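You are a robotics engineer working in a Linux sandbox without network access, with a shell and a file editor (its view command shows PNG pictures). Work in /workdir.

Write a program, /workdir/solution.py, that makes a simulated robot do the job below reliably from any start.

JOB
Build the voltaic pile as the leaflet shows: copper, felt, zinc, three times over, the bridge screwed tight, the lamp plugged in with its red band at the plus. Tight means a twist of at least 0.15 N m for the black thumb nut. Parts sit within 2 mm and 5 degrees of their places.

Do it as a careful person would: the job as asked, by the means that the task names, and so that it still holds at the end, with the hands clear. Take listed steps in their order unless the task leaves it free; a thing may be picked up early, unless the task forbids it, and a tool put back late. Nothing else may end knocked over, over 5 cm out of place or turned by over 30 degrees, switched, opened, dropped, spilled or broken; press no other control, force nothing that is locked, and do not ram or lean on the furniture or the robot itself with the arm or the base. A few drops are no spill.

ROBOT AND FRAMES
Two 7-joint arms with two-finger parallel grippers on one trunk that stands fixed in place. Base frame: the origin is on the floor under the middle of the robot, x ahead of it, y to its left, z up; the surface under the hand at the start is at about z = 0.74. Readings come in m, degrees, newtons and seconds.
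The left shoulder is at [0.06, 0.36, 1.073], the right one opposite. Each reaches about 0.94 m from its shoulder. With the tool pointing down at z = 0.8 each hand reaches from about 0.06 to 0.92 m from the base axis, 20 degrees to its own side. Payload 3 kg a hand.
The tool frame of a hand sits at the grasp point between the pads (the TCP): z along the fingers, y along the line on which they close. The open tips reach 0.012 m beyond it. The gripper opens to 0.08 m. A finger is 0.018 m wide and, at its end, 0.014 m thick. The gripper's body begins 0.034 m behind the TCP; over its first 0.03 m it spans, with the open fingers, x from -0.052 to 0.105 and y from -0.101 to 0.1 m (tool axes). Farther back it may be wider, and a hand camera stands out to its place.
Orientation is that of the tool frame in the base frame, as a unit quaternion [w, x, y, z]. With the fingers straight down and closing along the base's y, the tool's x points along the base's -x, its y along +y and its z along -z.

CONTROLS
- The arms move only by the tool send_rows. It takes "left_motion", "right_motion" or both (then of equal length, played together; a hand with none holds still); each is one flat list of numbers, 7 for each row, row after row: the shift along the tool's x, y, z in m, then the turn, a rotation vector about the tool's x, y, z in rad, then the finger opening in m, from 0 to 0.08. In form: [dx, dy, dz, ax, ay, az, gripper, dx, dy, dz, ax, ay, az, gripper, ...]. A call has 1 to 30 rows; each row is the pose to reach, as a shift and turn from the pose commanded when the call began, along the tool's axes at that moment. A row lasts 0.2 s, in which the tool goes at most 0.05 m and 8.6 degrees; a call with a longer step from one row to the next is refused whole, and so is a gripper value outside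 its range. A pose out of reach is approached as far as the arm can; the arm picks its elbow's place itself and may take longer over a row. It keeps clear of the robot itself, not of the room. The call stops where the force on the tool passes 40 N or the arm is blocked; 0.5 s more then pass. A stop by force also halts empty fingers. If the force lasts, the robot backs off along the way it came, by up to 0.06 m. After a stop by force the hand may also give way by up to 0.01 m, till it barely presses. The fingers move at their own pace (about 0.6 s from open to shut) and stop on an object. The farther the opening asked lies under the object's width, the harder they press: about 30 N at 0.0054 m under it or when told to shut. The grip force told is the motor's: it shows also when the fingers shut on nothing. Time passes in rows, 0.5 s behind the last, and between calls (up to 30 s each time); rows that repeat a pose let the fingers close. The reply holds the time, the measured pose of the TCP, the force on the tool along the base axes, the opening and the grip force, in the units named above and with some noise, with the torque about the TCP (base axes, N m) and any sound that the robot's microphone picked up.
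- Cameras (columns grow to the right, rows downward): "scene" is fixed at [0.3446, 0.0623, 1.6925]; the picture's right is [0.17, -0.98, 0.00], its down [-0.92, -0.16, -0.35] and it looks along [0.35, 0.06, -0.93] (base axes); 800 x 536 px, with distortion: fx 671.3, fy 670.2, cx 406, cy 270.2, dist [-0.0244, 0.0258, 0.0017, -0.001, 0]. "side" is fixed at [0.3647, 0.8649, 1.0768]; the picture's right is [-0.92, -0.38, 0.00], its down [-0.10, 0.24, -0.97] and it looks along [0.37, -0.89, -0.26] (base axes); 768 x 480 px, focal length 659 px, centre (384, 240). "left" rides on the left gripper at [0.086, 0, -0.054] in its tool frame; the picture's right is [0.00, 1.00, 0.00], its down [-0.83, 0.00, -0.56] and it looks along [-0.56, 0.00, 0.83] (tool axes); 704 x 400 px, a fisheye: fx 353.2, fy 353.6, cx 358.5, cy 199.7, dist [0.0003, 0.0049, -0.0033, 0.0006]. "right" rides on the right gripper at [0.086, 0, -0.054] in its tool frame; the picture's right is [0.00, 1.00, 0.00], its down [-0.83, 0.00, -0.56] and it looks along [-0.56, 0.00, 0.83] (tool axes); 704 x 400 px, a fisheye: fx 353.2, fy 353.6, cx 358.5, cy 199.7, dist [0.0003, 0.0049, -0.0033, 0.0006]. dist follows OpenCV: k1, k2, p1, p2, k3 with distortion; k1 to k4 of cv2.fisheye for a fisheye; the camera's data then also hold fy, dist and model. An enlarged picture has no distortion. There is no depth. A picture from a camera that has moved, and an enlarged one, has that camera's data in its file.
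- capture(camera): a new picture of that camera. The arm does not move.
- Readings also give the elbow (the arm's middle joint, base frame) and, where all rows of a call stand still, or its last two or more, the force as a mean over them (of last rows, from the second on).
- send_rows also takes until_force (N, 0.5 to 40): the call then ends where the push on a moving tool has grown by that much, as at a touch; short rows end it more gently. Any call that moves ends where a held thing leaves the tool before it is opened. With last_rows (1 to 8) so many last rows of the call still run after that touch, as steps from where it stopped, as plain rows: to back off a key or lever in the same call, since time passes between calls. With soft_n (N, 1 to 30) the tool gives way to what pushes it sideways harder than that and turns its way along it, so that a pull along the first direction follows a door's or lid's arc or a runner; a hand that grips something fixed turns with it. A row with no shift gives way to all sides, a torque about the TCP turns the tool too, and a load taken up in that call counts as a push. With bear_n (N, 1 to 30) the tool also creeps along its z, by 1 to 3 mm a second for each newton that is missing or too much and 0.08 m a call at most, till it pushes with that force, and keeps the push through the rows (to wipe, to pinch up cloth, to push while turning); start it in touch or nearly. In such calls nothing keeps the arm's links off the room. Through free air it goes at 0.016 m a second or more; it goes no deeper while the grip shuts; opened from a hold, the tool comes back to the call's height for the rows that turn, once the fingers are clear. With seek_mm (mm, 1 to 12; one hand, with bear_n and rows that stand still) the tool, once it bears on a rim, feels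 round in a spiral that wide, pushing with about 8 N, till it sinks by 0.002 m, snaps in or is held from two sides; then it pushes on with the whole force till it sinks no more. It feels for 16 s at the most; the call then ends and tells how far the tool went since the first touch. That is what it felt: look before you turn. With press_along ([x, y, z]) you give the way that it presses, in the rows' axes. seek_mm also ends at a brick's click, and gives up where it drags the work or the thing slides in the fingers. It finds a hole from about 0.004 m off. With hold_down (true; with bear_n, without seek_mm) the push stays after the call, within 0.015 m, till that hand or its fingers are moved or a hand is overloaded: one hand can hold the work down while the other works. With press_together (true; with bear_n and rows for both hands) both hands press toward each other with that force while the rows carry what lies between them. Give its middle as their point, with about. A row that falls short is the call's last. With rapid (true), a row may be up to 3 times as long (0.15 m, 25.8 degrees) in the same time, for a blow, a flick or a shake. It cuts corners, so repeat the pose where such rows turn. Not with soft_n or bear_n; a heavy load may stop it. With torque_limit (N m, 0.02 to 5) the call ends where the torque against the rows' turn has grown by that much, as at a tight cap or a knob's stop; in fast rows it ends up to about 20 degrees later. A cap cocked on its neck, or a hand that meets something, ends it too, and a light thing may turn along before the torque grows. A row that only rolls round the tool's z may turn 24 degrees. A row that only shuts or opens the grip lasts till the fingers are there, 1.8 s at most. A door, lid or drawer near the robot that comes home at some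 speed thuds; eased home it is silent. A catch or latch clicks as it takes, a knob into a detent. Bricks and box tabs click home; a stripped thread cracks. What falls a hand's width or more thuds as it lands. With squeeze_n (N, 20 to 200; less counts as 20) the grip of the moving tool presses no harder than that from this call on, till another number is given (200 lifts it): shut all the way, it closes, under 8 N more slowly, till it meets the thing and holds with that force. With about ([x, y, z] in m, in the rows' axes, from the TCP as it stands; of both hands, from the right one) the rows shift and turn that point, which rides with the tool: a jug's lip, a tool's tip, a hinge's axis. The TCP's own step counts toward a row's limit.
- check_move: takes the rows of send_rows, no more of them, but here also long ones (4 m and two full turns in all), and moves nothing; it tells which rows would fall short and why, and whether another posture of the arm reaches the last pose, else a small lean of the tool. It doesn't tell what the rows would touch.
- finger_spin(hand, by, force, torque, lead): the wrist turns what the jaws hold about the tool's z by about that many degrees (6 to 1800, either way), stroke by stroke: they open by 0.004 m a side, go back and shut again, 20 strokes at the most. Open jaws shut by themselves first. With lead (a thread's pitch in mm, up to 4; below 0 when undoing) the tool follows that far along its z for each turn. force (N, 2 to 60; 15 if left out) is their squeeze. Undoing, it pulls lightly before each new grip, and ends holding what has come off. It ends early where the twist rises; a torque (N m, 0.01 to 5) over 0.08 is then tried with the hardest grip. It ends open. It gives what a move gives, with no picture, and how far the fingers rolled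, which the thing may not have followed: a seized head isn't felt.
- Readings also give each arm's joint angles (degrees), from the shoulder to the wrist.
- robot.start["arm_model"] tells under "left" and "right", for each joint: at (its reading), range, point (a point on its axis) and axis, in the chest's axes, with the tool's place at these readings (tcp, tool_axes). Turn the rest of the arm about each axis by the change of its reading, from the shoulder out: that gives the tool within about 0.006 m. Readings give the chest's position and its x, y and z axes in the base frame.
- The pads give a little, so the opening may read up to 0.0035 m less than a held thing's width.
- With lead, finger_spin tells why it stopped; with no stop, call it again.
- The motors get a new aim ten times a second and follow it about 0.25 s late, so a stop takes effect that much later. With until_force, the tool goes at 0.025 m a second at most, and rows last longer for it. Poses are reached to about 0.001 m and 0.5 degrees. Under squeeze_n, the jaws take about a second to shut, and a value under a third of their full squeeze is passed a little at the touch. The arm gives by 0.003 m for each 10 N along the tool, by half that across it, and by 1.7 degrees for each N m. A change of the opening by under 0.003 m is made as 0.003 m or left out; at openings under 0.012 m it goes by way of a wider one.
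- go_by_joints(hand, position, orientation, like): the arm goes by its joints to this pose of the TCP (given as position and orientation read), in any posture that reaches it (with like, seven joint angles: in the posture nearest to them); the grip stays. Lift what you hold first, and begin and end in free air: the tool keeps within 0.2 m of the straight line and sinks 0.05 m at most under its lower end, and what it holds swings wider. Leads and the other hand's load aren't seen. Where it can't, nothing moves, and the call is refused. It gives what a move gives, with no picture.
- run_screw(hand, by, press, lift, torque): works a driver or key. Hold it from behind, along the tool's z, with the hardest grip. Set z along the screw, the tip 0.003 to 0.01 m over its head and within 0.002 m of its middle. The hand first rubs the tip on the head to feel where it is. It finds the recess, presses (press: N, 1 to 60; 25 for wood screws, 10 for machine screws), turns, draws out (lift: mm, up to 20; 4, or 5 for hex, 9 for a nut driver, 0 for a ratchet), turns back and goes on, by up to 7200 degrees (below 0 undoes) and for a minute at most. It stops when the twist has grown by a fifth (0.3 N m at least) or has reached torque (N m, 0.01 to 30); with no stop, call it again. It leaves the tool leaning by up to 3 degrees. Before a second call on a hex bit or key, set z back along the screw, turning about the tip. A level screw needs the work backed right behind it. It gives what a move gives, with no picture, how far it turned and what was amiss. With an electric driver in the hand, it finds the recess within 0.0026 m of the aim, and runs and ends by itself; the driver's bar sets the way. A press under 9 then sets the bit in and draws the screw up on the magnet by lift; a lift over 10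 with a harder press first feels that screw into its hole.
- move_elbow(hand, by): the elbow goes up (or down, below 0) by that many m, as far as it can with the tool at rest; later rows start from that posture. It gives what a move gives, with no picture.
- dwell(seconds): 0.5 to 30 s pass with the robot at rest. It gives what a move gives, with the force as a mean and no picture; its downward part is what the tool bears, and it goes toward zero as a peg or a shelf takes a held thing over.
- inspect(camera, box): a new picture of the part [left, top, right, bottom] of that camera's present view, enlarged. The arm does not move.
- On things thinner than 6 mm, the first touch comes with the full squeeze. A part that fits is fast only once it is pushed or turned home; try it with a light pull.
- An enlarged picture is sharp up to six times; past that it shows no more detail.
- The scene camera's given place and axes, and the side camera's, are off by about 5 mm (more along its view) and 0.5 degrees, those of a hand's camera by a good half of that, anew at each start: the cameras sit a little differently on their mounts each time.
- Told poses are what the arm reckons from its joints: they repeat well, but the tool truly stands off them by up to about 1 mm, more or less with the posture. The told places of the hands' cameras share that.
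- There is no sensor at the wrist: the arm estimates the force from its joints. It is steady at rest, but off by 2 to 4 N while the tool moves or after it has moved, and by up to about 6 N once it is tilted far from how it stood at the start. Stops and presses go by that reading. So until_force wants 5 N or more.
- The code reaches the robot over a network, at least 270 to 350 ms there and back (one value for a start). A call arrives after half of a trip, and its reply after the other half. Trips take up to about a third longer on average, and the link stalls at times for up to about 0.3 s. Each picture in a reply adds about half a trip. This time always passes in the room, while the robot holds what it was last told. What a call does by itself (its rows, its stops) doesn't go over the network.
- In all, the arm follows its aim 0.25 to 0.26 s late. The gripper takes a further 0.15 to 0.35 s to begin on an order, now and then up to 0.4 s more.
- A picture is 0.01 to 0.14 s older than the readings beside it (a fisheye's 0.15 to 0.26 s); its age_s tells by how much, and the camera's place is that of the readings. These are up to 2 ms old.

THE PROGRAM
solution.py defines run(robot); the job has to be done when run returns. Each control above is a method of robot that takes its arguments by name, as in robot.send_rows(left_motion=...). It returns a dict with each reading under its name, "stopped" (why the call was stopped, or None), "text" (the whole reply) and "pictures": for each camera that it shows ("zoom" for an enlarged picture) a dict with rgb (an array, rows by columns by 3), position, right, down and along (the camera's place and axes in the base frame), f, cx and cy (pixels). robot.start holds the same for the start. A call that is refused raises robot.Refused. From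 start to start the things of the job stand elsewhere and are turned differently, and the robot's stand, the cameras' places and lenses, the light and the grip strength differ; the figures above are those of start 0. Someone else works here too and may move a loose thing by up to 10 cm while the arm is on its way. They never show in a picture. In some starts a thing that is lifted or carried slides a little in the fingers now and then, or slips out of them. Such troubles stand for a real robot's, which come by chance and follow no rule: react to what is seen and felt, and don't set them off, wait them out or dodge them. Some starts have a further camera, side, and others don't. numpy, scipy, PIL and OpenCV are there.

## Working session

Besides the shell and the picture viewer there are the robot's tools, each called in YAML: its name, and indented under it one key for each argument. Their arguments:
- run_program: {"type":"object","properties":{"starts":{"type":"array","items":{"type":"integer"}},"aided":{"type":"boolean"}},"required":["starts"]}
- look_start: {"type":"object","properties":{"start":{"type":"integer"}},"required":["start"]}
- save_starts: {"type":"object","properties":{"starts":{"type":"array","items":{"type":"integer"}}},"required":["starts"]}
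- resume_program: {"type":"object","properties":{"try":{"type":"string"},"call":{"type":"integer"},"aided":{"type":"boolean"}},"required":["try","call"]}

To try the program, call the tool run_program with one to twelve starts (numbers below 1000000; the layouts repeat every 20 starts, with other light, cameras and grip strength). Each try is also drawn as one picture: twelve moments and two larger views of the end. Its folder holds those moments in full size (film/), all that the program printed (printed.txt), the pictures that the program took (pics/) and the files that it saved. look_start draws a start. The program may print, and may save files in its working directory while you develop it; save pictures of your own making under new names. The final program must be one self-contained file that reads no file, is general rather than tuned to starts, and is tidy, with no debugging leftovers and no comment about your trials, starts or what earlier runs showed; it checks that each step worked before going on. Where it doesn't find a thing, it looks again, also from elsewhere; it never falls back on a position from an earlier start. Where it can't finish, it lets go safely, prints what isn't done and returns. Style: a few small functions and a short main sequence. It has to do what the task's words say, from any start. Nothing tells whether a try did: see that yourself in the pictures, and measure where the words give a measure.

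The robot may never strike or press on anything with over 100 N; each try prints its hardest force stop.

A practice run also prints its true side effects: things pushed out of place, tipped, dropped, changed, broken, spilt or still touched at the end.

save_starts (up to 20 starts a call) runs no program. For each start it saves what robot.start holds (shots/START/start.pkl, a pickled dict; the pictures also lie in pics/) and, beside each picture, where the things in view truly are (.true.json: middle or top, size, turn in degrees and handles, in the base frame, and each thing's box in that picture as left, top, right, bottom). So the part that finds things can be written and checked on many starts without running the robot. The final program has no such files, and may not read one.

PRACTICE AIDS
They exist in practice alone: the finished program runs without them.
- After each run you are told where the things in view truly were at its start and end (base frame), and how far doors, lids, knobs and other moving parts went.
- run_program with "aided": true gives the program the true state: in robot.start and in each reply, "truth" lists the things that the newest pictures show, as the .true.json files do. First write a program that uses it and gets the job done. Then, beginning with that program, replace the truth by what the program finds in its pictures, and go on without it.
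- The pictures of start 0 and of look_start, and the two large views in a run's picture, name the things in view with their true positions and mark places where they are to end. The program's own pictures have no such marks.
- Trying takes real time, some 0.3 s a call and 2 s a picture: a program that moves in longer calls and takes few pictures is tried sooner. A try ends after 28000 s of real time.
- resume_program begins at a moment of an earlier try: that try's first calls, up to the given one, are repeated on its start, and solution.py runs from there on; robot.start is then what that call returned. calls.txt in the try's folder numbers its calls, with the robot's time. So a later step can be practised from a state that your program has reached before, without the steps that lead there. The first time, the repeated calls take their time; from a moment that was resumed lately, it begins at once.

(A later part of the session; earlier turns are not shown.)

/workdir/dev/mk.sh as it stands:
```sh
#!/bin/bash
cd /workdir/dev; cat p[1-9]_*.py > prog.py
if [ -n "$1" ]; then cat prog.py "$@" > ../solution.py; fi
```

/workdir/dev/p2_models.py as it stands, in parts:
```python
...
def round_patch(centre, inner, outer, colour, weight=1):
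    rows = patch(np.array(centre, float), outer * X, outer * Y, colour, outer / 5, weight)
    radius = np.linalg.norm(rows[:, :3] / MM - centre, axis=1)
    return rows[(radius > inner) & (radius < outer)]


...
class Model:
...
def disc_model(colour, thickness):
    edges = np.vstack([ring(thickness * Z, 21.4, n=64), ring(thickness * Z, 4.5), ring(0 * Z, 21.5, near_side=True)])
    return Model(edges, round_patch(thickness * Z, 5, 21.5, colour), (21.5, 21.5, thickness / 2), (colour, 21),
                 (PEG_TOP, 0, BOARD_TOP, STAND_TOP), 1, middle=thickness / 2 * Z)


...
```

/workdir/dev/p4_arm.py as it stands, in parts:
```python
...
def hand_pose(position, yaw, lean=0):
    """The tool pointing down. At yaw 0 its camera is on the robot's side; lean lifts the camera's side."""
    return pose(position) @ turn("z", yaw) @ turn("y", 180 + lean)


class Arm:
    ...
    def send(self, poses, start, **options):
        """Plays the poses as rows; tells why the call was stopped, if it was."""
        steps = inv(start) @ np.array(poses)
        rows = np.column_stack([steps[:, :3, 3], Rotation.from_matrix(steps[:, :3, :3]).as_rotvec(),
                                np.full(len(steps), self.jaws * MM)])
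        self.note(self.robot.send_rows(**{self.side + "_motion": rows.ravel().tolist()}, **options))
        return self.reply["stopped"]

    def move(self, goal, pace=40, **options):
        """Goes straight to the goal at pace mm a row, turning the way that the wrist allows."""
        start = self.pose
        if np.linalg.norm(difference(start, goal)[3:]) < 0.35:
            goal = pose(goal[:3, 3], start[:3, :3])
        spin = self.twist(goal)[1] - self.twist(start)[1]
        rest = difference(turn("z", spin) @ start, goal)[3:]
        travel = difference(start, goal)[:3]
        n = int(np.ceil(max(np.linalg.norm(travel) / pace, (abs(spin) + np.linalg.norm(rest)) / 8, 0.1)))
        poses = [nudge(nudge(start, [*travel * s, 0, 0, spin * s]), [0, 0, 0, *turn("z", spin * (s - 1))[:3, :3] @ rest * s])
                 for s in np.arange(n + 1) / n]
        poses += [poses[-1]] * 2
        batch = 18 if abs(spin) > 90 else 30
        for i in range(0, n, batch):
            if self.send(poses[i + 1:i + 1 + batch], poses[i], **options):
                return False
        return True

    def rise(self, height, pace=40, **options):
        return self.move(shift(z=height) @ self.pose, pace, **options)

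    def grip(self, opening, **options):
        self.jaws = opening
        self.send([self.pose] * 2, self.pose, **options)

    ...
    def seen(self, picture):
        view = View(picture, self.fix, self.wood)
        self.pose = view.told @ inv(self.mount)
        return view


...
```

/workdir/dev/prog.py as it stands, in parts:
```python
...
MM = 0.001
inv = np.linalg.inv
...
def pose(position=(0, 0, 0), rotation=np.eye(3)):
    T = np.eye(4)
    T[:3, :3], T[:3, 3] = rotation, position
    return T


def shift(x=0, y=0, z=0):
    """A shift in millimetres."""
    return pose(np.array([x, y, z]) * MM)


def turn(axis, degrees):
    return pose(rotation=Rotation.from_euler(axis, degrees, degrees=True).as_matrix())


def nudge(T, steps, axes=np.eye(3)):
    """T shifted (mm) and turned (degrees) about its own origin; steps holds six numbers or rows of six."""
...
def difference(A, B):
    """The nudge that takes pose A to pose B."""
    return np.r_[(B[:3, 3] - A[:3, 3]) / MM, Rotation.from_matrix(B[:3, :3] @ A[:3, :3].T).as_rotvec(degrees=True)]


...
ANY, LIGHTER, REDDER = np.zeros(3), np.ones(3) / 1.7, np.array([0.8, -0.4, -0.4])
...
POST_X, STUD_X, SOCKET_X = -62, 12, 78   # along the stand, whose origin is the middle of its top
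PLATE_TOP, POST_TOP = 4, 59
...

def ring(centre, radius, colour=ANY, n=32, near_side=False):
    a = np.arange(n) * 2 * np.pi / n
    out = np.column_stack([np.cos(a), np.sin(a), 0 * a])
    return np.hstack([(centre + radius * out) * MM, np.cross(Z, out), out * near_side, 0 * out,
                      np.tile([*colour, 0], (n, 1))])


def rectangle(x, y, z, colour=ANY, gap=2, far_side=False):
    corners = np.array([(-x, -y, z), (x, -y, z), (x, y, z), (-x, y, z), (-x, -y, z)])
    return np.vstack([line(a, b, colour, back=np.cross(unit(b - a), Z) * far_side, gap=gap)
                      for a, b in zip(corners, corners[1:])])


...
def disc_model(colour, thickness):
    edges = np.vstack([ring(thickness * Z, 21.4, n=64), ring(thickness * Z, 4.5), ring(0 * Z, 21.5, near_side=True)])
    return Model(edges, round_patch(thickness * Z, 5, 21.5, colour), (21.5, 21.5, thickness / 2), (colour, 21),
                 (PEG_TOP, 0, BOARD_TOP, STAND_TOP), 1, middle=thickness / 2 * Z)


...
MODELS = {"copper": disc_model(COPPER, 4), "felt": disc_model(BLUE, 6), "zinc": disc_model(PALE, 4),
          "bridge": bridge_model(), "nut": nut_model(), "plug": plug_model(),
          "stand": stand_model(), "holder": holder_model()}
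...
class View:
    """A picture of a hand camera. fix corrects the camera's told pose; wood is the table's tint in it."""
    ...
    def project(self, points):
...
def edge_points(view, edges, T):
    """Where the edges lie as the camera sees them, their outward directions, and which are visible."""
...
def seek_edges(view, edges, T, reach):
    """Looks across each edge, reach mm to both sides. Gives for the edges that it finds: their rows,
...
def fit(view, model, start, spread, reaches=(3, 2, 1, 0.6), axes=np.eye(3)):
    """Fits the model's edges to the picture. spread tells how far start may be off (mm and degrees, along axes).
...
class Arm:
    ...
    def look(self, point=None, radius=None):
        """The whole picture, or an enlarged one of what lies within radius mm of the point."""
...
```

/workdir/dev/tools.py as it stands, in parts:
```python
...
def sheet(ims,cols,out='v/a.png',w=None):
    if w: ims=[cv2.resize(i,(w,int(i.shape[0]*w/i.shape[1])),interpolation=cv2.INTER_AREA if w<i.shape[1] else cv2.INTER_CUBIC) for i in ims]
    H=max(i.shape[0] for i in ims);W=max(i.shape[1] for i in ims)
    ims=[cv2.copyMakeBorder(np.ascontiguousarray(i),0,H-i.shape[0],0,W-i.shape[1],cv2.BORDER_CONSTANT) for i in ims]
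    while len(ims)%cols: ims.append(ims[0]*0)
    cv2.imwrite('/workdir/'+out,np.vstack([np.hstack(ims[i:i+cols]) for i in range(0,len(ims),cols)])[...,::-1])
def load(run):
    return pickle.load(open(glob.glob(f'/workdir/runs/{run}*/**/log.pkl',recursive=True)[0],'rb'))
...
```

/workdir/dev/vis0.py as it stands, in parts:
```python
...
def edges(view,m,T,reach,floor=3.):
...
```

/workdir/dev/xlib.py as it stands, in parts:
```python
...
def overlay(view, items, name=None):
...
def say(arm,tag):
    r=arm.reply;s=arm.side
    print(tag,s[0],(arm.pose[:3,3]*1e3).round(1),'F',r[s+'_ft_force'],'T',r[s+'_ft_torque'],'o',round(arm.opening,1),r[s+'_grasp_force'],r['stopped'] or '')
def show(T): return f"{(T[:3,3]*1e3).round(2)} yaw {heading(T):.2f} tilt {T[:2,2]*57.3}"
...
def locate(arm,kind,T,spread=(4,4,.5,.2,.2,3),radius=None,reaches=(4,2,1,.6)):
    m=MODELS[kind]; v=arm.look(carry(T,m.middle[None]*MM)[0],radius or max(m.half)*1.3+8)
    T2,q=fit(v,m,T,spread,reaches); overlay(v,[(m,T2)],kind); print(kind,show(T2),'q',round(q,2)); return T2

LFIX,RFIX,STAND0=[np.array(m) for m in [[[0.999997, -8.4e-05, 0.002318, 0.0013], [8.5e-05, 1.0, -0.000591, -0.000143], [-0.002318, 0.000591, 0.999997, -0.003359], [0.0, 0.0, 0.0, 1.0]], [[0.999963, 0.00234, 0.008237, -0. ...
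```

run_program:
  starts: [0]
  aided: true

```text
start 0: the program ran to its end; ended at 161 s after 115 calls; force stops 0; side effects: none; picture: runs/010_start0/film.png
truly, at the start (base frame, m): pile stand middle [0.664, 0.131, 0.78], turned 117.0 degrees; copper disc middle [0.812, 0.395, 0.759], turned -87.0 degrees; felt disc middle [0.669, 0.388, 0.76], turned -87.0 degrees; zinc disc middle [0.663, -0.072, 0.759], turned -90.0 degrees; copper disc middle [0.672, 0.312, 0.759], turned -87.0 degrees; felt disc middle [0.807, -0.072, 0.76], turned -90.0 degrees; zinc disc middle [0.744, 0.316, 0.759], turned -87.0 degrees; copper disc middle [0.735, -0.072, 0.759], turned -90.0 degrees; felt disc middle [0.816, 0.319, 0.76], turned -87.0 degrees; zinc disc middle [0.74, 0.392, 0.759], turned -87.0 degrees; brass bridge middle [0.785, -0.14, 0.759], turned 0.0 degrees; black thumb nut middle [0.778, -0.191, 0.755], turned 160.0 degrees; black thumb nut middle [0.695, -0.187, 0.755], turned -34.0 degrees; lamp plug middle [0.599, -0.166, 0.75], turned 176.0 degrees; fittings board middle [0.735, -0.125, 0.753], turned -90.0 degrees; disc board middle [0.742, 0.354, 0.75], turned -87.0 degrees
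truly, at the end (base frame, m): pile stand middle [0.664, 0.131, 0.78], turned 117.0 degrees; copper disc middle [0.812, 0.395, 0.759], turned -87.0 degrees; felt disc middle [0.669, 0.388, 0.76], turned -87.0 degrees; zinc disc middle [0.663, -0.072, 0.759], turned -90.0 degrees; copper disc middle [0.672, 0.312, 0.759], turned -87.0 degrees; felt disc middle [0.805, -0.071, 0.76], turned -91.0 degrees; zinc disc middle [0.744, 0.316, 0.759], turned -87.0 degrees; copper disc middle [0.735, -0.072, 0.759], turned -90.0 degrees; felt disc middle [0.816, 0.319, 0.76], turned -87.0 degrees; zinc disc middle [0.74, 0.392, 0.759], turned -87.0 degrees; brass bridge middle [0.785, -0.14, 0.759], turned 0.0 degrees; black thumb nut middle [0.778, -0.191, 0.755], turned 160.0 degrees; black thumb nut middle [0.695, -0.187, 0.755], turned -34.0 degrees; lamp plug middle [0.599, -0.166, 0.75], turned 176.0 degrees; fittings board middle [0.735, -0.125, 0.753], turned -90.0 degrees; voltaic pile leaflet middle [0.985, 0.023, 0.873], turned -94.0 degrees
[  38.5   49.7 -135.4] 5 0 {} [ 0.   0.  -0.5] [-0.1 -0.3 -0.1] [-0.1 -0.3 -0.2] [-0.1 -0.2 -0.2] [-0.1 -0.3 -0.2] [-0.1 -0.3 -0.2] [-0.   0.   0.1]
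[  0. 176.   0.] 5 0 {} [-0.6 -0.3 -0.6] [-0.3 -0.7 -0.6] [-0.3 -0.7 -0.6] [-0.3 -0.7 -0.6] [-0.3 -0.7 -0.6] [-0.3 -0.7 -0.6] [0. 0. 0.]
[  0.   0. -80.] 3 0 {} [ 0.2 -0.7 -0.1] [ 0.2 -0.8 -0.3] [ 0.2 -0.8 -0.3] [ 0.2 -0.8 -0.3] [ 0.2 -0.8 -0.3] [ 0.2 -0.8 -0.3] [-0.   0.   0.1]
[  0.5   0.  -10. ] 2 0 {} [ 0.2 -0.6 -0.4] [ 0.  -0.7 -0.6] [ 0.  -0.7 -0.6] [ 0.  -0.7 -0.6] [ 0.  -0.7 -0.6] [ 0.  -0.7 -0.6] [-0.   0.   0.1]
[  0.   -0.5 -10. ] 2 0 {} [ 0.  -0.2 -0.6] [ 0.1 -0.2 -0.1] [ 0.1 -0.2 -0.2] [ 0.1 -0.2 -0.2] [ 0.1 -0.2 -0.2] [ 0.1 -0.2 -0.2] [-0.   0.   0.1]
[ -0.5   0.  -10. ] 4 0 {'until_force': 10} [ 0.4 -0.2 -0.1] [ 0.5 -0.2  0. ] [ 0.4 -0.2 -0.1] [ 0.5 -0.2 -0.1] [ 0.5 -0.2 -0.1] [ 0.5 -0.2 -0.1] [-0.   0.   0.1]
[  0.   0. 110.] 3 5 {} [ 0.4 -0.4 -0.7] [ 0.4 -0.4 -0.6] [ 0.4 -0.4 -0.6] [ 0.4 -0.4 -0.6] [ 0.4 -0.4 -0.6] [ 0.4 -0.4 -0.6] [-0.   0.   0.1]
[ -90.  -175.5  -50. ] 5 5 {} [-0.8 -0.6 -0.6] [-0.7 -0.5 -0.6] [-0.7 -0.5 -0.6] [-0.7 -0.5 -0.6] [-0.7 -0.5 -0.6] [-0.7 -0.5 -0.6] [-0.   0.   0.1]
[  0.   0. -50.] 17 0 {'until_force': 10} [-0.5 -0.8 -0.4] [-0.5 -0.9 -0.2] [-0.5 -0.9 -0.2] [-0.5 -0.9 -0.2] [-0.5 -0.9 -0.2] [-0.5 -0.9 -0.2] [-0.   0.   0.1]
[  0.   0. -50.] 17 0 {} [ 0.  -0.6 -0.3] [ 0.  -0.7 -0.3] [ 0.  -0.7 -0.3] [ 0.  -0.7 -0.3] [ 0.  -0.7 -0.3] [ 0.  -0.7 -0.3] [-0.   0.   0.1]
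[  0.   0. 100.] 3 0 {} [-0.7 -0.7 -0.4] [-0.4 -0.6 -0.6] [-0.4 -0.6 -0.6] [-0.4 -0.6 -0.6] [-0.4 -0.6 -0.6] [-0.4 -0.6 -0.6] [-0.   0.   0.1]
felt [805.56 -71.41 758.  ] yaw -0.01 tilt [-0.07  0.  ] q 0.93
o42 r [805.5 -71.8 767.8] F [-0.5, -0.5, -0.1] T [0.18, 0.03, -0.02] o 41.3 4.2 
o41 r [805.6 -71.6 768.2] F [-0.6, -0.7, 0.2] T [0.15, 0.09, 0.11] o 41.0 3.9 
o40 r [805.9 -71.9 768. ] F [-0.1, -0.2, -0.2] T [0.04, 0.09, 0.07] o 40.7 5.0 
o38 r [805.5 -71.2 768.3] F [0.3, -0.2, -0.7] T [0.07, 0.23, -0.02] o 39.8 8.3 
o0 r [806.5 -71.9 768.2] F [-0.8, -0.5, -0.7] T [0.0, 0.18, -0.14] o 36.2 29.9
```

```bash
cd /workdir/dev; python3 tools.py 010 felt 3 500 1,6
```

```text
(no output)
```

View /workdir/v/a.png

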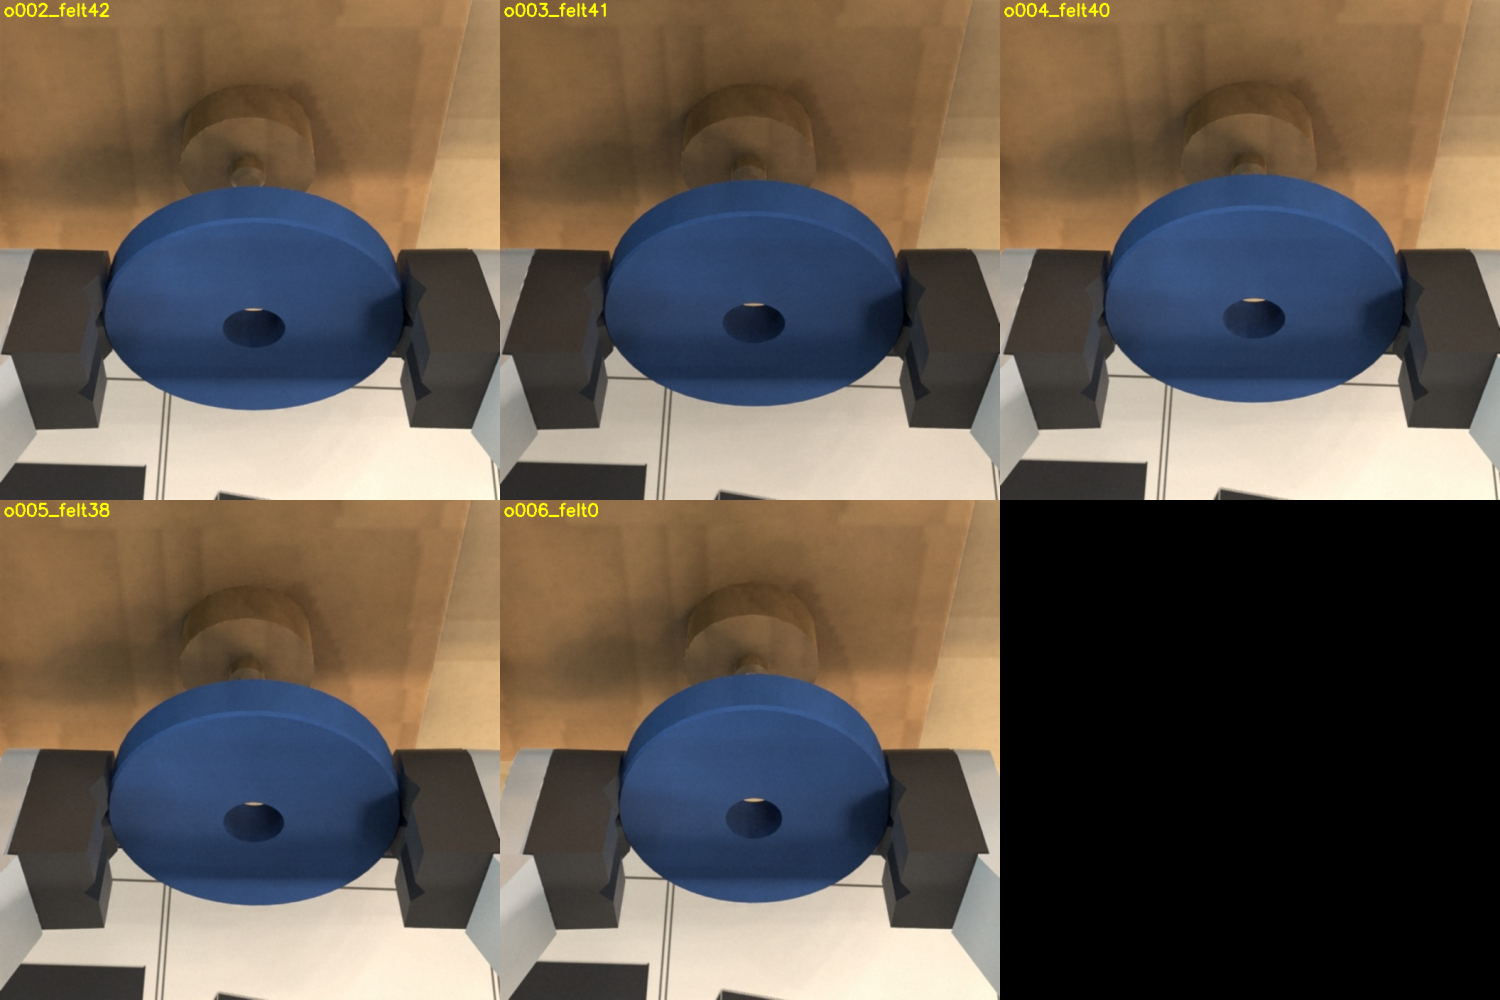

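```bash
cd /workdir/dev; ./mk.sh; cat > t.py <<'E'
from tools import *
import prog as P
from prog import *
import dataclasses
np.set_printoptions(suppress=True,precision=2)
for im,vp,f,c,tool,o in load('010'):
    v=View.__new__(View); v.image,v.pose,v.focal,v.centre,v.fisheye,v.size=im,vp,f,c,None,np.array(im.shape[1::-1])
    res=[]
    for d in (0,.5,1,1.5,2):
      for ex in (0,.25,.5,.75):
        sy=(o+d)/43; sx=sy**-ex
        e=MODELS['felt'].edges.copy(); e[:,:3]*=[sx,sy,1]
        m=dataclasses.replace(MODELS['felt'],edges=e)
        T,q=fit(v,m,pose(tool[:3,3]+[0,0,-.0115]),(2,2,2,.5,.5,.01),(3,2,1,.6,.4))
        res.append((round(q,2),d,ex,((inv(tool)@T)[:3,3]*1e3).round(2)))
    print(o); 
    for r in res:
        if r[0]>max(x[0] for x in res)-.04: print('  ',*r)
E
OMP_NUM_THREADS=1 python3 t.py
```

```text
41.300000000000004
   0.95 0 0 [-1.32  0.41 11.88]
   0.95 0 0.25 [-1.46  0.41 11.97]
   0.96 0 0.5 [-1.56  0.41 12.03]
   0.96 0 0.75 [-1.66  0.41 12.09]
   0.96 0.5 0 [-2.08  0.43 12.39]
   0.96 0.5 0.25 [-2.14  0.42 12.43]
   0.95 0.5 0.5 [-2.29  0.43 12.52]
   0.95 0.5 0.75 [-2.4   0.43 12.6 ]
   0.94 1 0 [-2.57  0.42 12.73]
   0.94 1 0.25 [-2.68  0.43 12.8 ]
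   0.94 1 0.5 [-2.79  0.44 12.87]
   0.95 1 0.75 [-2.91  0.43 12.94]
41.0
   0.96 0 0 [-0.33  0.42 11.99]
   0.96 0 0.25 [-0.47  0.42 12.08]
   0.96 0 0.5 [-0.56  0.42 12.13]
   0.97 0 0.75 [-0.67  0.42 12.2 ]
   0.96 0.5 0 [-1.04  0.43 12.47]
   0.96 0.5 0.25 [-1.2   0.44 12.58]
   0.96 0.5 0.5 [-1.35  0.44 12.67]
   0.96 0.5 0.75 [-1.46  0.44 12.74]
   0.94 1 0 [-1.51  0.41 12.8 ]
   0.95 1 0.25 [-1.71  0.44 12.93]
   0.95 1 0.5 [-1.86  0.44 13.03]
   0.96 1 0.75 [-2.06  0.45 13.15]
40.699999999999996
   0.96 0 0 [ 0.63  0.41 12.04]
   0.97 0 0.25 [ 0.43  0.4  12.17]
   0.97 0 0.5 [ 0.32  0.4  12.24]
   0.97 0 0.75 [ 0.19  0.4  12.33]
   0.94 0.5 0 [ 0.13  0.41 12.39]
   0.95 0.5 0.25 [-0.22  0.43 12.62]
   0.96 0.5 0.5 [-0.43  0.43 12.76]
   0.97 0.5 0.75 [-0.59  0.42 12.86]
   0.94 1 0.5 [-0.77  0.43 13.01]
   0.94 1 0.75 [-1.03  0.44 13.18]
39.800000000000004
   0.98 0 0 [-0.02  0.44 11.89]
   0.98 0 0.25 [-0.23  0.44 12.02]
   0.97 0 0.5 [-0.47  0.46 12.17]
   0.97 0.5 0 [-0.72  0.44 12.37]
   0.98 0.5 0.25 [-1.04  0.45 12.58]
   0.98 0.5 0.5 [-1.23  0.46 12.69]
   0.97 0.5 0.75 [-1.45  0.47 12.83]
   0.97 1 0.25 [-1.66  0.46 13.  ]
   0.97 1 0.5 [-1.9   0.47 13.15]
   0.98 1 0.75 [-2.14  0.48 13.31]
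   0.95 1.5 0.75 [-2.53  0.46 13.59]
36.2
   0.97 0 0 [ 1.79  0.4  11.25]
   0.97 0.5 0 [ 0.96  0.4  11.81]
   0.96 0.5 0.25 [ 0.46  0.42 12.14]
   0.96 1 0 [ 0.3   0.42 12.27]
   0.97 1 0.25 [-0.43  0.44 12.75]
   0.94 1 0.5 [-0.82  0.44 13.01]
   0.94 1.5 0 [-0.49  0.44 12.81]
   0.97 1.5 0.25 [-1.13  0.44 13.24]
   0.96 1.5 0.5 [-1.66  0.46 13.58]
   0.93 2 0 [-1.11  0.45 13.24]
   0.96 2 0.25 [-1.77  0.46 13.68]
   0.97 2 0.5 [-2.47  0.47 14.14]
   0.96 2 0.75 [-2.83  0.48 14.36]
```

```bash
cd /workdir/dev; python3 - <<'E'
s=open('p4_arm.py').read()
s=s.replace("poses += [poses[-1]] * 2","poses += [poses[-1]] * 4")
s=s.replace('''        self.pose = view.told @ inv(self.mount)
''','')
open('p4_arm.py','w').write(s)
E
cat >> xlib.py <<'E'
import dataclasses
def squashed(o):
    e=MODELS['felt'].edges.copy(); e[:,1]*=(o+.3)/43
    return dataclasses.replace(MODELS['felt'],edges=e)
def pick(A,kind,T,dz,yaw,open_):
    A.jaws=open_; A.move(hand_pose(T[:3,3]*[1,1,0]+[0,0,.90],yaw))
    A.move(hand_pose(T[:3,3]+[0,0,.075],yaw))
    D=locate(A,kind,T@turn('z',yaw if MODELS[kind].symmetry==1 else 0))
    G=hand_pose(D[:3,3]+[0,0,dz*MM],yaw)
    A.move(shift(z=20)@G); A.move(G,5,until_force=8)
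    A.grip(0); say(A,'shut')
    held=inv(A.pose)@D
    A.rise(20,5); A.rise(100); return held
def aim(A,kind,held,stand,x,yaw,top=POST_TOP):
    A.move(hand_pose((stand@shift(x,0,top))[:3,3]+[0,0,.045],yaw))
    MODELS['sq']=squashed(A.opening)
    D=locate(A,'sq' if kind=='felt' else kind,A.pose@held,(2,2,2,3,3,.1 if MODELS[kind].symmetry==1 else 3)); held=inv(A.pose)@D; print('held',show(held))
    stand=locate(A,'stand',stand,(2,2,.2,.05,.05,1),130)
    return held,stand
def tail(A): print('   ',[l for l in A.reply['text'].split('\n') if not l.startswith(('left_','right_','chest','clock','right j','left j'))])
E
cat > x1.py <<'E'
def put_disc(A,kind,xy,stand,seat,yaw=0):
    held=pick(A,kind,pose((*xy,.757)),10,yaw,58)
    held,stand=aim(A,kind,held,stand,POST_X,yaw)
    top=stand@shift(POST_X,0,POST_TOP)
    def goal(h): return pose(top[:3,3]+[0,0,h*MM]-(A.pose@held)[:3,3]+A.pose[:3,3],A.pose[:3,:3])
    for h in (15,3): A.move(goal(h),8); print('h',h,(goal(h)-A.pose)[:3,3]*1e3)
    ok=A.move(goal(max(-41,seat+3-59)),3,until_force=10); say(A,'in'); print((goal(0)-A.pose)[:3,3]*1e3)
    if not ok:
        A.send([A.pose]*3,A.pose,bear_n=6,seek_mm=2); say(A,'seek'); tail(A); print((goal(0)-A.pose)[:3,3]*1e3)
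    A.grip(58); say(A,'open'); tail(A)
    A.rise(70)
    return stand
def run(robot):
    L,R=Arm(robot,'left'),Arm(robot,'right'); L.fix,R.fix,stand=LFIX,RFIX,STAND0@shift(0,0,-1.1)
    L.move(hand_pose((.4,.55,1.05),0))
    stand=put_disc(R,'copper',(.735,-.072),stand,4)
    stand=put_disc(R,'felt',(.807,-.072),stand,8)
    stand=put_disc(R,'zinc',(.663,-.072),stand,14)
    R.move(hand_pose((.4,-.45,1.05),0)); stand=STAND0
    for kind,xy,seat in (('copper',(.672,.312),18),('felt',(.669,.388),22),('zinc',(.744,.316),28),('copper',(.812,.395),32),('felt',(.816,.319),36),('zinc',(.74,.392),42)):
        stand=put_disc(L,kind,xy,stand,seat)
    L.move(hand_pose((.4,.55,1.05),0))
E
./mk.sh xlib.py x1.py
```

```text
(no output)
```

run_program:
  starts: [0]
  aided: true

```text
start 0: the program ran to its end; ended at 347 s after 153 calls; force stops 0; side effects: none; picture: runs/011_start0/film.png
truly, at the start (base frame, m): pile stand middle [0.664, 0.131, 0.78], turned 117.0 degrees; copper disc middle [0.812, 0.395, 0.759], turned -87.0 degrees; felt disc middle [0.669, 0.388, 0.76], turned -87.0 degrees; zinc disc middle [0.663, -0.072, 0.759], turned -90.0 degrees; copper disc middle [0.672, 0.312, 0.759], turned -87.0 degrees; felt disc middle [0.807, -0.072, 0.76], turned -90.0 degrees; zinc disc middle [0.744, 0.316, 0.759], turned -87.0 degrees; copper disc middle [0.735, -0.072, 0.759], turned -90.0 degrees; felt disc middle [0.816, 0.319, 0.76], turned -87.0 degrees; zinc disc middle [0.74, 0.392, 0.759], turned -87.0 degrees; brass bridge middle [0.785, -0.14, 0.759], turned 0.0 degrees; black thumb nut middle [0.778, -0.191, 0.755], turned 160.0 degrees; black thumb nut middle [0.695, -0.187, 0.755], turned -34.0 degrees; lamp plug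 middle [0.599, -0.166, 0.75], turned 176.0 degrees; fittings board middle [0.735, -0.125, 0.753], turned -90.0 degrees; disc board middle [0.742, 0.354, 0.75], turned -87.0 degrees
truly, at the end (base frame, m): pile stand middle [0.663, 0.131, 0.78], turned 117.0 degrees; copper disc middle [0.692, 0.076, 0.795], turned -89.0 degrees; felt disc middle [0.692, 0.076, 0.786], turned -88.0 degrees; zinc disc middle [0.691, 0.076, 0.777], turned -91.0 degrees; copper disc middle [0.692, 0.076, 0.781], turned -88.0 degrees; felt disc middle [0.691, 0.075, 0.772], turned -90.0 degrees; zinc disc middle [0.692, 0.076, 0.791], turned -88.0 degrees; copper disc middle [0.691, 0.075, 0.767], turned -90.0 degrees; felt disc middle [0.692, 0.077, 0.8], turned -88.0 degrees; zinc disc middle [0.692, 0.076, 0.805], turned -87.0 degrees; brass bridge middle [0.785, -0.14, 0.759], turned 0.0 degrees; black thumb nut middle [0.778, -0.191, 0.755], turned 160.0 degrees; black thumb nut middle [0.695, -0.187, 0.755], turned -34.0 degrees; lamp plug middle [0.599, -0.166, 0.75], turned 176.0 degrees; orange t-shirt middle [0.689, 0.697, 0.771], its own corners (two of the hem, then the upper outer ends) [[0.721, 0.708, 0.749], [0.695, 0.715, 0.741], [0.631, 0.783, 0.741], [0.716, 0.597, 0.742]], the middle of its top edge [0.645, 0.68, 0.742], 21% lying open
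0.09, -0.22, 0.08] o 42.5 29.9 
copper [690.63  75.82 854.35] yaw -0.02 tilt [ 0.17 -0.28] q 0.94
held [ 0.67 -0.06 10.15] yaw 0.02 tilt [-0.17 -0.39]
stand [662.89 130.96 760.59] yaw 117.01 tilt [ 0.03 -0.06] q 0.95
h 15 [0.45 0.25 0.18]
h 3 [-0.45 -0.35 -0.12]
in l [691.7  75.8 828.5] F [1.9, -0.2, 0.1] T [-0.13, 0.08, 0.04] o 42.5 29.8 stopped in row 5 (left hand): the force on the tool changed by as much as was asked; the commanded pose now lies on the row's line, as far along as the tool got
[ 0.07 -0.05  1.18]
seek l [690.9  76.5 803.6] F [-3.2, 0.6, 4.3] T [-0.23, -0.31, 0.14] o 42.5 30.1 
    ['the left tool went since the first touch: [-0.0005, 0.0008, -0.0003]']
[ 0.83 -0.58 26.08]
open l [691.   76.8 804.1] F [-2.0, 0.0, 0.2] T [-0.1, -0.34, 0.13] o 58.6 0.0 
    []
felt [813.86 319.19 758.63] yaw -0.01 tilt [-0.11 -0.03] q 0.73
shut l [814.5 319.9 768.7] F [-1.2, -0.8, 0.4] T [0.03, -0.31, 0.14] o 36.5 29.3 
sq [691.29  76.03 854.99] yaw 0.33 tilt [ 0.61 -2.67] q 0.91
held [ 0.09 -0.13 10.32] yaw -0.34 tilt [-0.5 -2.9]
stand [662.8  131.28 760.62] yaw 116.98 tilt [ 0.03 -0.06] q 0.93
h 15 [-0.42  0.03 -0.64]
h 3 [0.58 0.23 0.26]
in l [690.9  76.1 823. ] F [-1.8, -1.0, -0.2] T [0.0, -0.31, 0.21] o 36.2 29.1 stopped in row 7 (left hand): the force on the tool changed by as much as was asked; the commanded pose now lies on the row's line, as far along as the tool got
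[0.18 0.03 6.86]
seek l [690.5  76.8 808.9] F [-0.4, -0.4, 2.2] T [0.01, -0.14, 0.17] o 42.5 30.1 stopped in row 3 (left hand): it sank and bears again, or is held from two sides; the commanded pose is now the measured one
    ['the left tool went since the first touch: [-0.0004, 0.0006, -0.0141]', 'stopped in row 3 (left hand): it sank and bears again, or is held from two sides; the commanded pose is now the measured one']
[ 0.51 -0.73 20.97]
open l [690.4  76.8 808.9] F [-0.3, -0.6, 1.2] T [0.02, -0.16, 0.17] o 58.6 0.0 
    []
zinc [738.76 391.8  758.2 ] yaw -0.01 tilt [-0.14 -0.02] q 0.75
shut l [738.4 391.9 768.2] F [-0.6, -2.5, 0.2] T [0.15, -0.25, 0.1] o 42.4 30.2 
zinc [691.93  75.79 854.63] yaw -0.01 tilt [ 0.15 -0.48] q 0.94
held [-0.78 -0.03 10.67] yaw 0.01 tilt [-0.38 -0.37]
stand [662.77 131.08 760.66] yaw 116.98 tilt [ 0.03 -0.07] q 0.92
h 15 [-0.3  -0.13 -0.45]
h 3 [ 0.3  -0.03  0.35]
in l [689.9  76.1 816.2] F [-0.7, -2.1, -0.8] T [0.22, -0.2, 0.15] o 42.4 30.0 
[ 0.2  -0.33 14.05]
open l [689.9  76.1 816.3] F [-0.7, -2.0, -0.3] T [0.21, -0.2, 0.15] o 58.4 0.1 
    []
```

```bash
cd /workdir/dev; grep -v -e '^stand' -e '^copper' -e '^zinc' -e '^felt' -e '^shut' -e '^h 15' -e '^sq' -e '\[\]' ../runs/011*/printed.txt | sed 's/stopped in row.*/STOP/' | cut -c1-260; tail -3 ../runs/011*/calls.txt | cut -c1-200
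```

```text
held [-0.44  0.29 10.79] yaw 0.11 tilt [-0.18 -0.27]
h 3 [-0.34  0.66 -0.04]
in r [692.2  75.9 821.4] F [-0.1, 0.0, -0.9] T [0.15, 0.3, 0.03] o 42.7 30.2 STOP
[-0.14  0.06  7.76]
seek r [690.8  75.1 785.6] F [0.2, 0.7, -0.4] T [0.08, -0.04, 0.07] o 42.7 30.0 STOP
    ['the right tool went since the first touch: [-0.0012, -0.0008, 0.0]', 'STOP
[ 1.2   0.81 43.56]
open r [690.8  75.1 785.6] F [-0.3, 0.5, -0.9] T [0.09, -0.06, 0.07] o 57.7 0.0 
held [-0.37  0.64 11.59] yaw 0.13 tilt [-0.09 -2.3 ]
h 3 [-0.51  0.33  0.19]
in r [692.5  75.2 830. ] F [0.5, -0.1, -0.6] T [-0.07, 0.35, 0.06] o 36.2 30.1 STOP
[-0.61  0.13 -0.11]
seek r [691.6  75.8 822.6] F [0.7, -0.7, 0.5] T [0.08, 0.29, 0.07] o 36.2 29.7 STOP
    ['the right tool went since the first touch: [-0.0007, 0.0002, -0.007]', 'STOP
[ 0.24 -0.49  7.28]
open r [691.6  75.8 822.7] F [0.7, -0.5, 0.1] T [0.08, 0.26, 0.07] o 58.2 0.1 
held [ 0.14  0.38 10.62] yaw 0.12 tilt [-0.26 -0.78]
h 3 [-0.8  -0.03 -0.17]
in r [693.   75.9 828. ] F [0.9, -1.1, 0.6] T [0.23, 0.16, -0.1] o 42.6 29.9 STOP
[-0.7  -0.31  1.03]
seek r [692.1  76.  787.1] F [0.6, 0.7, 2.0] T [-0.17, 0.14, -0.05] o 42.6 30.4 STOP
    ['the right tool went since the first touch: [-0.0006, -0.0002, -0.0402]', 'STOP
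[ 0.22 -0.37 41.93]
open r [692.2  75.9 785.9] F [0.1, 0.4, 0.1] T [0.0, -0.06, -0.01] o 57.6 0.1 
held [ 0.37  0.38 10.55] yaw 0.12 tilt [-0.2 -0.5]
h 3 [ 0.14 -0.15 -0.12]
in l [691.4  75.1 791.5] F [-2.4, -2.1, 0.1] T [0.11, -0.05, 0.03] o 42.5 29.8 
[ 0.06  0.35 38.58]
open l [691.4  75.1 791.5] F [0.2, -1.4, 0.2] T [0.09, -0.06, 0.04] o 58.6 0.1 
held [-0.39  0.45 11.2 ] yaw 0.13 tilt [-0.32 -0.36]
h 3 [-0.19 -0.08  0.03]
in l [691.2  74.9 831.2] F [-0.1, 0.0, 1.0] T [0.03, -0.11, 0.09] o 36.7 25.2 STOP
[-0.3   0.32 -0.57]
seek l [690.   75.6 795.3] F [-1.6, -1.2, 0.5] T [0.13, -0.23, 0.24] o 36.6 25.2 STOP
    ['the left tool went since the first touch: [-0.001, 0.0008, -0.0359]', 'STOP
[ 0.82 -0.36 35.33]
open l [690.   75.6 795.3] F [-1.1, -1.1, -0.4] T [0.12, -0.23, 0.25] o 57.6 0.0 
held [-0.02  0.47 10.72] yaw 0.00 tilt [ 0.07 -0.72]
h 3 [ 0.1  -0.47  0.34]
in l [691.   75.1 802.5] F [-2.4, -1.1, 1.0] T [0.18, -0.01, 0.15] o 42.4 30.6 
[ 0.12  0.23 27.74]
open l [692.   75.3 802.3] F [1.4, -2.0, -0.1] T [0.17, 0.03, 0.1] o 58.4 0.1 
held [ 0.67 -0.06 10.15] yaw 0.02 tilt [-0.17 -0.39]
h 3 [-0.45 -0.35 -0.12]
in l [691.7  75.8 828.5] F [1.9, -0.2, 0.1] T [-0.13, 0.08, 0.04] o 42.5 29.8 STOP
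[ 0.07 -0.05  1.18]
seek l [690.9  76.5 803.6] F [-3.2, 0.6, 4.3] T [-0.23, -0.31, 0.14] o 42.5 30.1 
    ['the left tool went since the first touch: [-0.0005, 0.0008, -0.0003]']
[ 0.83 -0.58 26.08]
open l [691.   76.8 804.1] F [-2.0, 0.0, 0.2] T [-0.1, -0.34, 0.13] o 58.6 0.0 
held [ 0.09 -0.13 10.32] yaw -0.34 tilt [-0.5 -2.9]
h 3 [0.58 0.23 0.26]
in l [690.9  76.1 823. ] F [-1.8, -1.0, -0.2] T [0.0, -0.31, 0.21] o 36.2 29.1 STOP
[0.18 0.03 6.86]
seek l [690.5  76.8 808.9] F [-0.4, -0.4, 2.2] T [0.01, -0.14, 0.17] o 42.5 30.1 STOP
    ['the left tool went since the first touch: [-0.0004, 0.0006, -0.0141]', 'STOP
[ 0.51 -0.73 20.97]
open l [690.4  76.8 808.9] F [-0.3, -0.6, 1.2] T [0.02, -0.16, 0.17] o 58.6 0.0 
held [-0.78 -0.03 10.67] yaw 0.01 tilt [-0.38 -0.37]
h 3 [ 0.3  -0.03  0.35]
in l [689.9  76.1 816.2] F [-0.7, -2.1, -0.8] T [0.22, -0.2, 0.15] o 42.4 30.0 
[ 0.2  -0.33 14.05]
open l [689.9  76.1 816.3] F [-0.7, -2.0, -0.3] T [0.21, -0.2, 0.15] o 58.4 0.1 
151 339.8 s send_rows
152 341.9 s send_rows
153 346.5 s send_rows
```

```bash
cd /workdir/dev; ls ../runs/011*/pics | head -20 | tr '\n' ' '; cat >> tools.py <<'E'
def pics(run):
    out=[]
    for f in sorted(glob.glob(f'/workdir/runs/{run}*/pics/*.png')):
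        p=json.load(open(f[:-4]+'.json')); p['rgb']=cv2.imread(f)[...,::-1]; p['name']=f.split('/')[-1]; out.append(p)
    return out
E
python3 - <<'E'
from tools import *
P=[p for p in pics('011') if 'zoom' in p['name']]
print(len(P))
ims=[]
for i in (1,4,7):
    im=P[i]['rgb']; ims+= [cv2.resize(im[270:430,140:380],None,fx=3,fy=3,interpolation=cv2.INTER_CUBIC),cv2.resize(im[410:570,140:380],None,fx=3,fy=3,interpolation=cv2.INTER_CUBIC)]
sheet(ims,2)
E
```

```text
000_left.json 000_left.png 000_right.json 000_right.png 000_scene.json 000_scene.png 000_side.json 000_side.png 005_zoom.json 005_zoom.png 014_zoom.json 014_zoom.png 015_zoom.json 015_zoom.png 027_zoom.json 027_zoom.png 036_zoom.json 036_zoom.png 037_zoom.json 037_zoom.png 27
```

View /workdir/v/a.png

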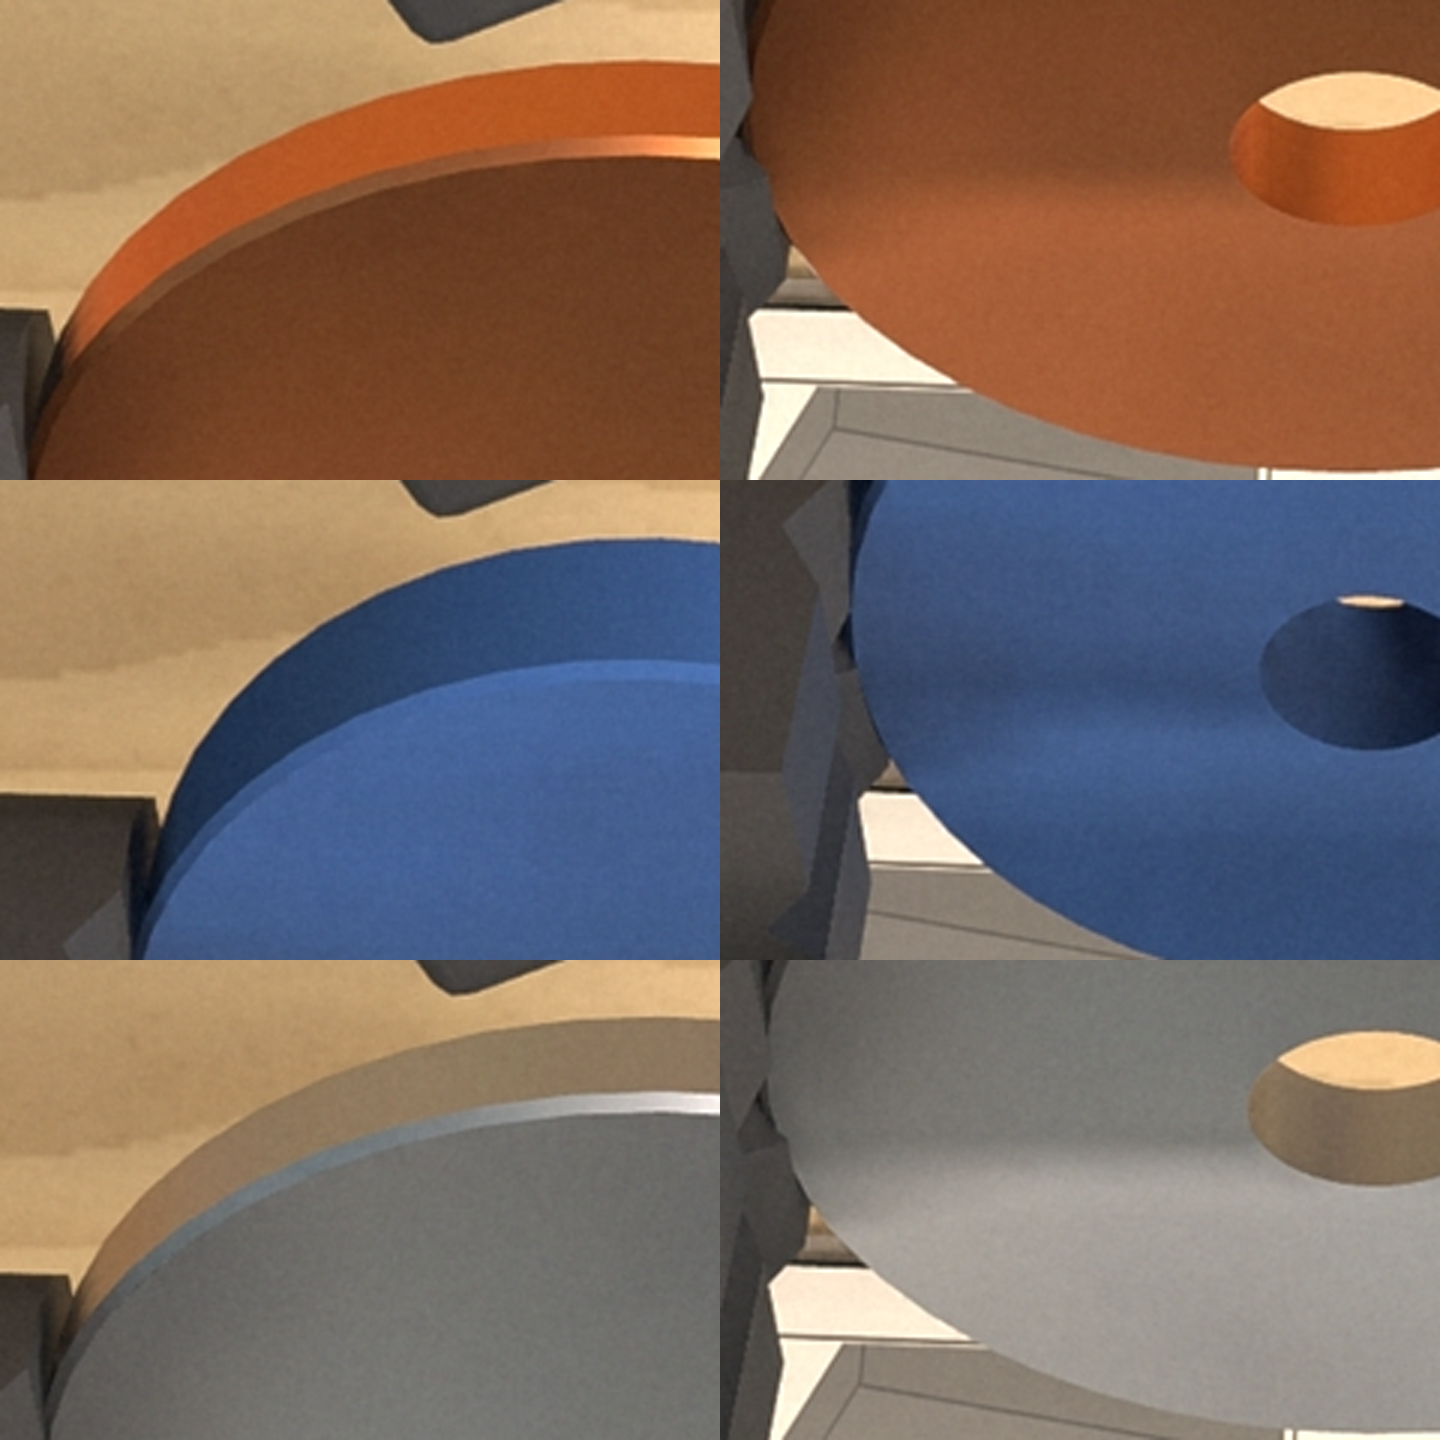

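```bash
cd /workdir/dev; python3 - <<'E'
s=open('p2_models.py').read()
old=s[s.index('def ring('):s.index('def rectangle(')]
new='''def ring(centre, radius, colour=ANY, n=32, side=None, round_by=0):
    """A level circle; side may limit it to its "near" or "far" half."""
    a = np.arange(n) * 2 * np.pi / n
    out = np.column_stack([np.cos(a), np.sin(a), 0 * a])
    return np.hstack([(centre + radius * out) * MM, np.cross(Z, out), out * (side == "near"), out * (side == "far"),
                      np.tile([*colour, round_by * MM], (n, 1))])


'''
s=s.replace(old,new).replace('near_side=True','side="near"')
open('p2_models.py','w').write(s)
E
./mk.sh; cat > bat.py <<'E'
from tools import *
import prog as P
from prog import *
import dataclasses
np.set_printoptions(suppress=True,precision=2,linewidth=200)
exec(open('xlib.py').read())
def ba(views,starts,build,G,shared=False,spread=(3,3,3,3,3,3),fixed=(),reaches=(1.5,1,.5,.3,.2,.2),jit=.1):
    """poses per view (or one shared), plus geometry params"""
    names=[k for k in G if k not in fixed]; n=len(views); k=len(names)
    x0=np.r_[[G[a] for a in names],np.zeros(6*n+6)]; x=x0.copy()
    pri=np.r_[np.ones(k)/1.0,np.tile(1/np.array(spread if not shared else (jit,jit,jit,.03,.03,.03)),n),1/np.array(spread if shared else [1e-4]*6)]
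    def un(x): return {**G,**dict(zip(names,x[:k]))},[nudge(nudge(S,x[-6:]),x[k+6*i:k+6*i+6]) for i,S in enumerate(starts)]
    for reach in reaches:
        g,Ts=un(x); e=build(g); E=[]
        for v,T in zip(views,Ts):
            e2=np.hstack([e[:,:15],e[:,15:]]); rows,pix,nn,sc,vis=seek_edges(v,e,T,reach)
            idx=[np.where((e==r).all(1))[0][0] for r in rows]; E.append((idx,pix,nn,sc))
        def res(x):
            g,Ts=un(x); e=build(g)
            return np.concatenate([np.sum((v.project(edge_points(v,e[idx],T)[0])-pix)*nn,1)/sc/.05 for v,T,(idx,pix,nn,sc) in zip(views,Ts,E)]+[(x-x0)*pri])
        r=least_squares(res,x,loss='cauchy',f_scale=max(1,reach*3),max_nfev=15,diff_step=None,x_scale=1); x=r.x
    g,Ts=un(x); print('med res mm',np.median(abs(r.fun[:-len(x)]))*.05,{a:round(float(b),2) for a,b in g.items()}); return g,Ts
E
cat > t.py <<'E'
from bat import *
Z_=[p for p in pics('011') if 'zoom' in p['name']]
def build(g):
    c,t=g['c'],4
    return np.vstack([ring((t-c)*Z,21.5-c,n=64,side='far',round_by=g['o']),ring(c*Z,21.5-c,n=64,side='near',round_by=g['o']),
       ring(t*Z,21.5-g['c1'],n=32,side='near'),ring((t-g['c2'])*Z,21.5,n=32,side='near'),ring(t*Z,g['r']),ring(0*Z,g['r'],side='far',n=32)[14:19]])
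views=[];starts=[];tools=[]
for j in (0,2,3,5,6,8):
    p=Z_[3*j+1]; v=View(p,RFIX if j<3 else LFIX); tool=v.told@inv(pose((.086,0,-.054),np.array([[0,1,0],[-.828,0,-.561],[-.561,0,.828]]).T))
    T,q=fit(v,MODELS['copper'],pose(tool[:3,3]-[0,0,.0105]),(2,2,2,3,3,.1)); views.append(v); starts.append(T)
g,Ts=ba(views,starts,build,dict(c=.4,o=.4,c1=.4,c2=.4,r=4.5),spread=(3,3,3,3,3,.01),fixed=('c','o'),reaches=(.5,.3,.2,.15,.15))
for a,b in zip(starts,Ts): print(difference(a,b))
sheet([overlay(v,[(dataclasses.replace(MODELS['copper'],edges=build(g)),T)]) for v,T in zip(views[:2],Ts)],2)
E
OMP_NUM_THREADS=1 python3 t.py
```

```text
med res mm 0.021806397700029824 {'c': 0.4, 'o': 0.4, 'c1': 0.29, 'c2': 0.6, 'r': 4.49}
[-0.64 -0.    0.43 -0.04 -0.03 -0.  ]
[-0.66 -0.02  0.44 -0.01  0.    0.  ]
[-0.73  0.    0.52 -0.1   0.02  0.  ]
[-0.77  0.    0.55 -0.08  0.05  0.  ]
[-0.74 -0.    0.52 -0.06  0.03  0.  ]
[-0.81  0.    0.57 -0.04  0.06  0.  ]
```

```bash
cd /workdir/dev; python3 - <<'E'
s=open('p2_models.py').read()
old=s[s.index('    edges = np.vstack([ring(thickness * Z, 21.4'):s.index('    return Model(edges, round_patch(thickness')]
new='''    edges = np.vstack([ring((thickness - 0.5) * Z, 21, n=64, side="far", round_by=0.45),
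                       ring(0.5 * Z, 21, n=64, side="near", round_by=0.45), ring(thickness * Z, 4.5),
                       ring(thickness * Z, 21, n=16, side="near"), ring((thickness - 0.5) * Z, 21.5, n=16, side="near")])
'''
s=s.replace(old,new)
open('p2_models.py','w').write(s)
E
cat > x2.py <<'E'
def run(robot):
    L,R=Arm(robot,'left'),Arm(robot,'right'); L.fix,R.fix,stand=LFIX,RFIX,STAND0@shift(1,0,-1.1)
    L.move(hand_pose((.4,.55,1.05),0))
    R.move(hand_pose((.663,-.072,.9),0))
    for z in (.83,.7685):
      for yaw in (-60,30,120,210):
        R.jaws=58; R.move(hand_pose((.663,-.072,z),yaw))
        D=locate(R,'zinc',pose((.663,-.072,.757)),(3,3,3,3,3,.1))
        R.move(hand_pose((.663,-.072,.83),yaw))
    R.rise(70)
    top=stand@shift(POST_X,0,POST_TOP)
    for yaw in (210,120,30,-60):
        R.move(hand_pose(top[:3,3]+[0,0,.045],yaw))
        v=R.look(stand[:3,3],130); 
        for sp in ((2,2,.2,.05,.05,1),(3,3,3,1,1,1)):
            T,q=fit(v,MODELS['stand'],stand,sp); print(yaw,show(T@shift(POST_X,0,POST_TOP)),round(q,2))
        R.look(top[:3,3],15)
    R.rise(100)
E
./mk.sh xlib.py x2.py
```

```text
(no output)
```

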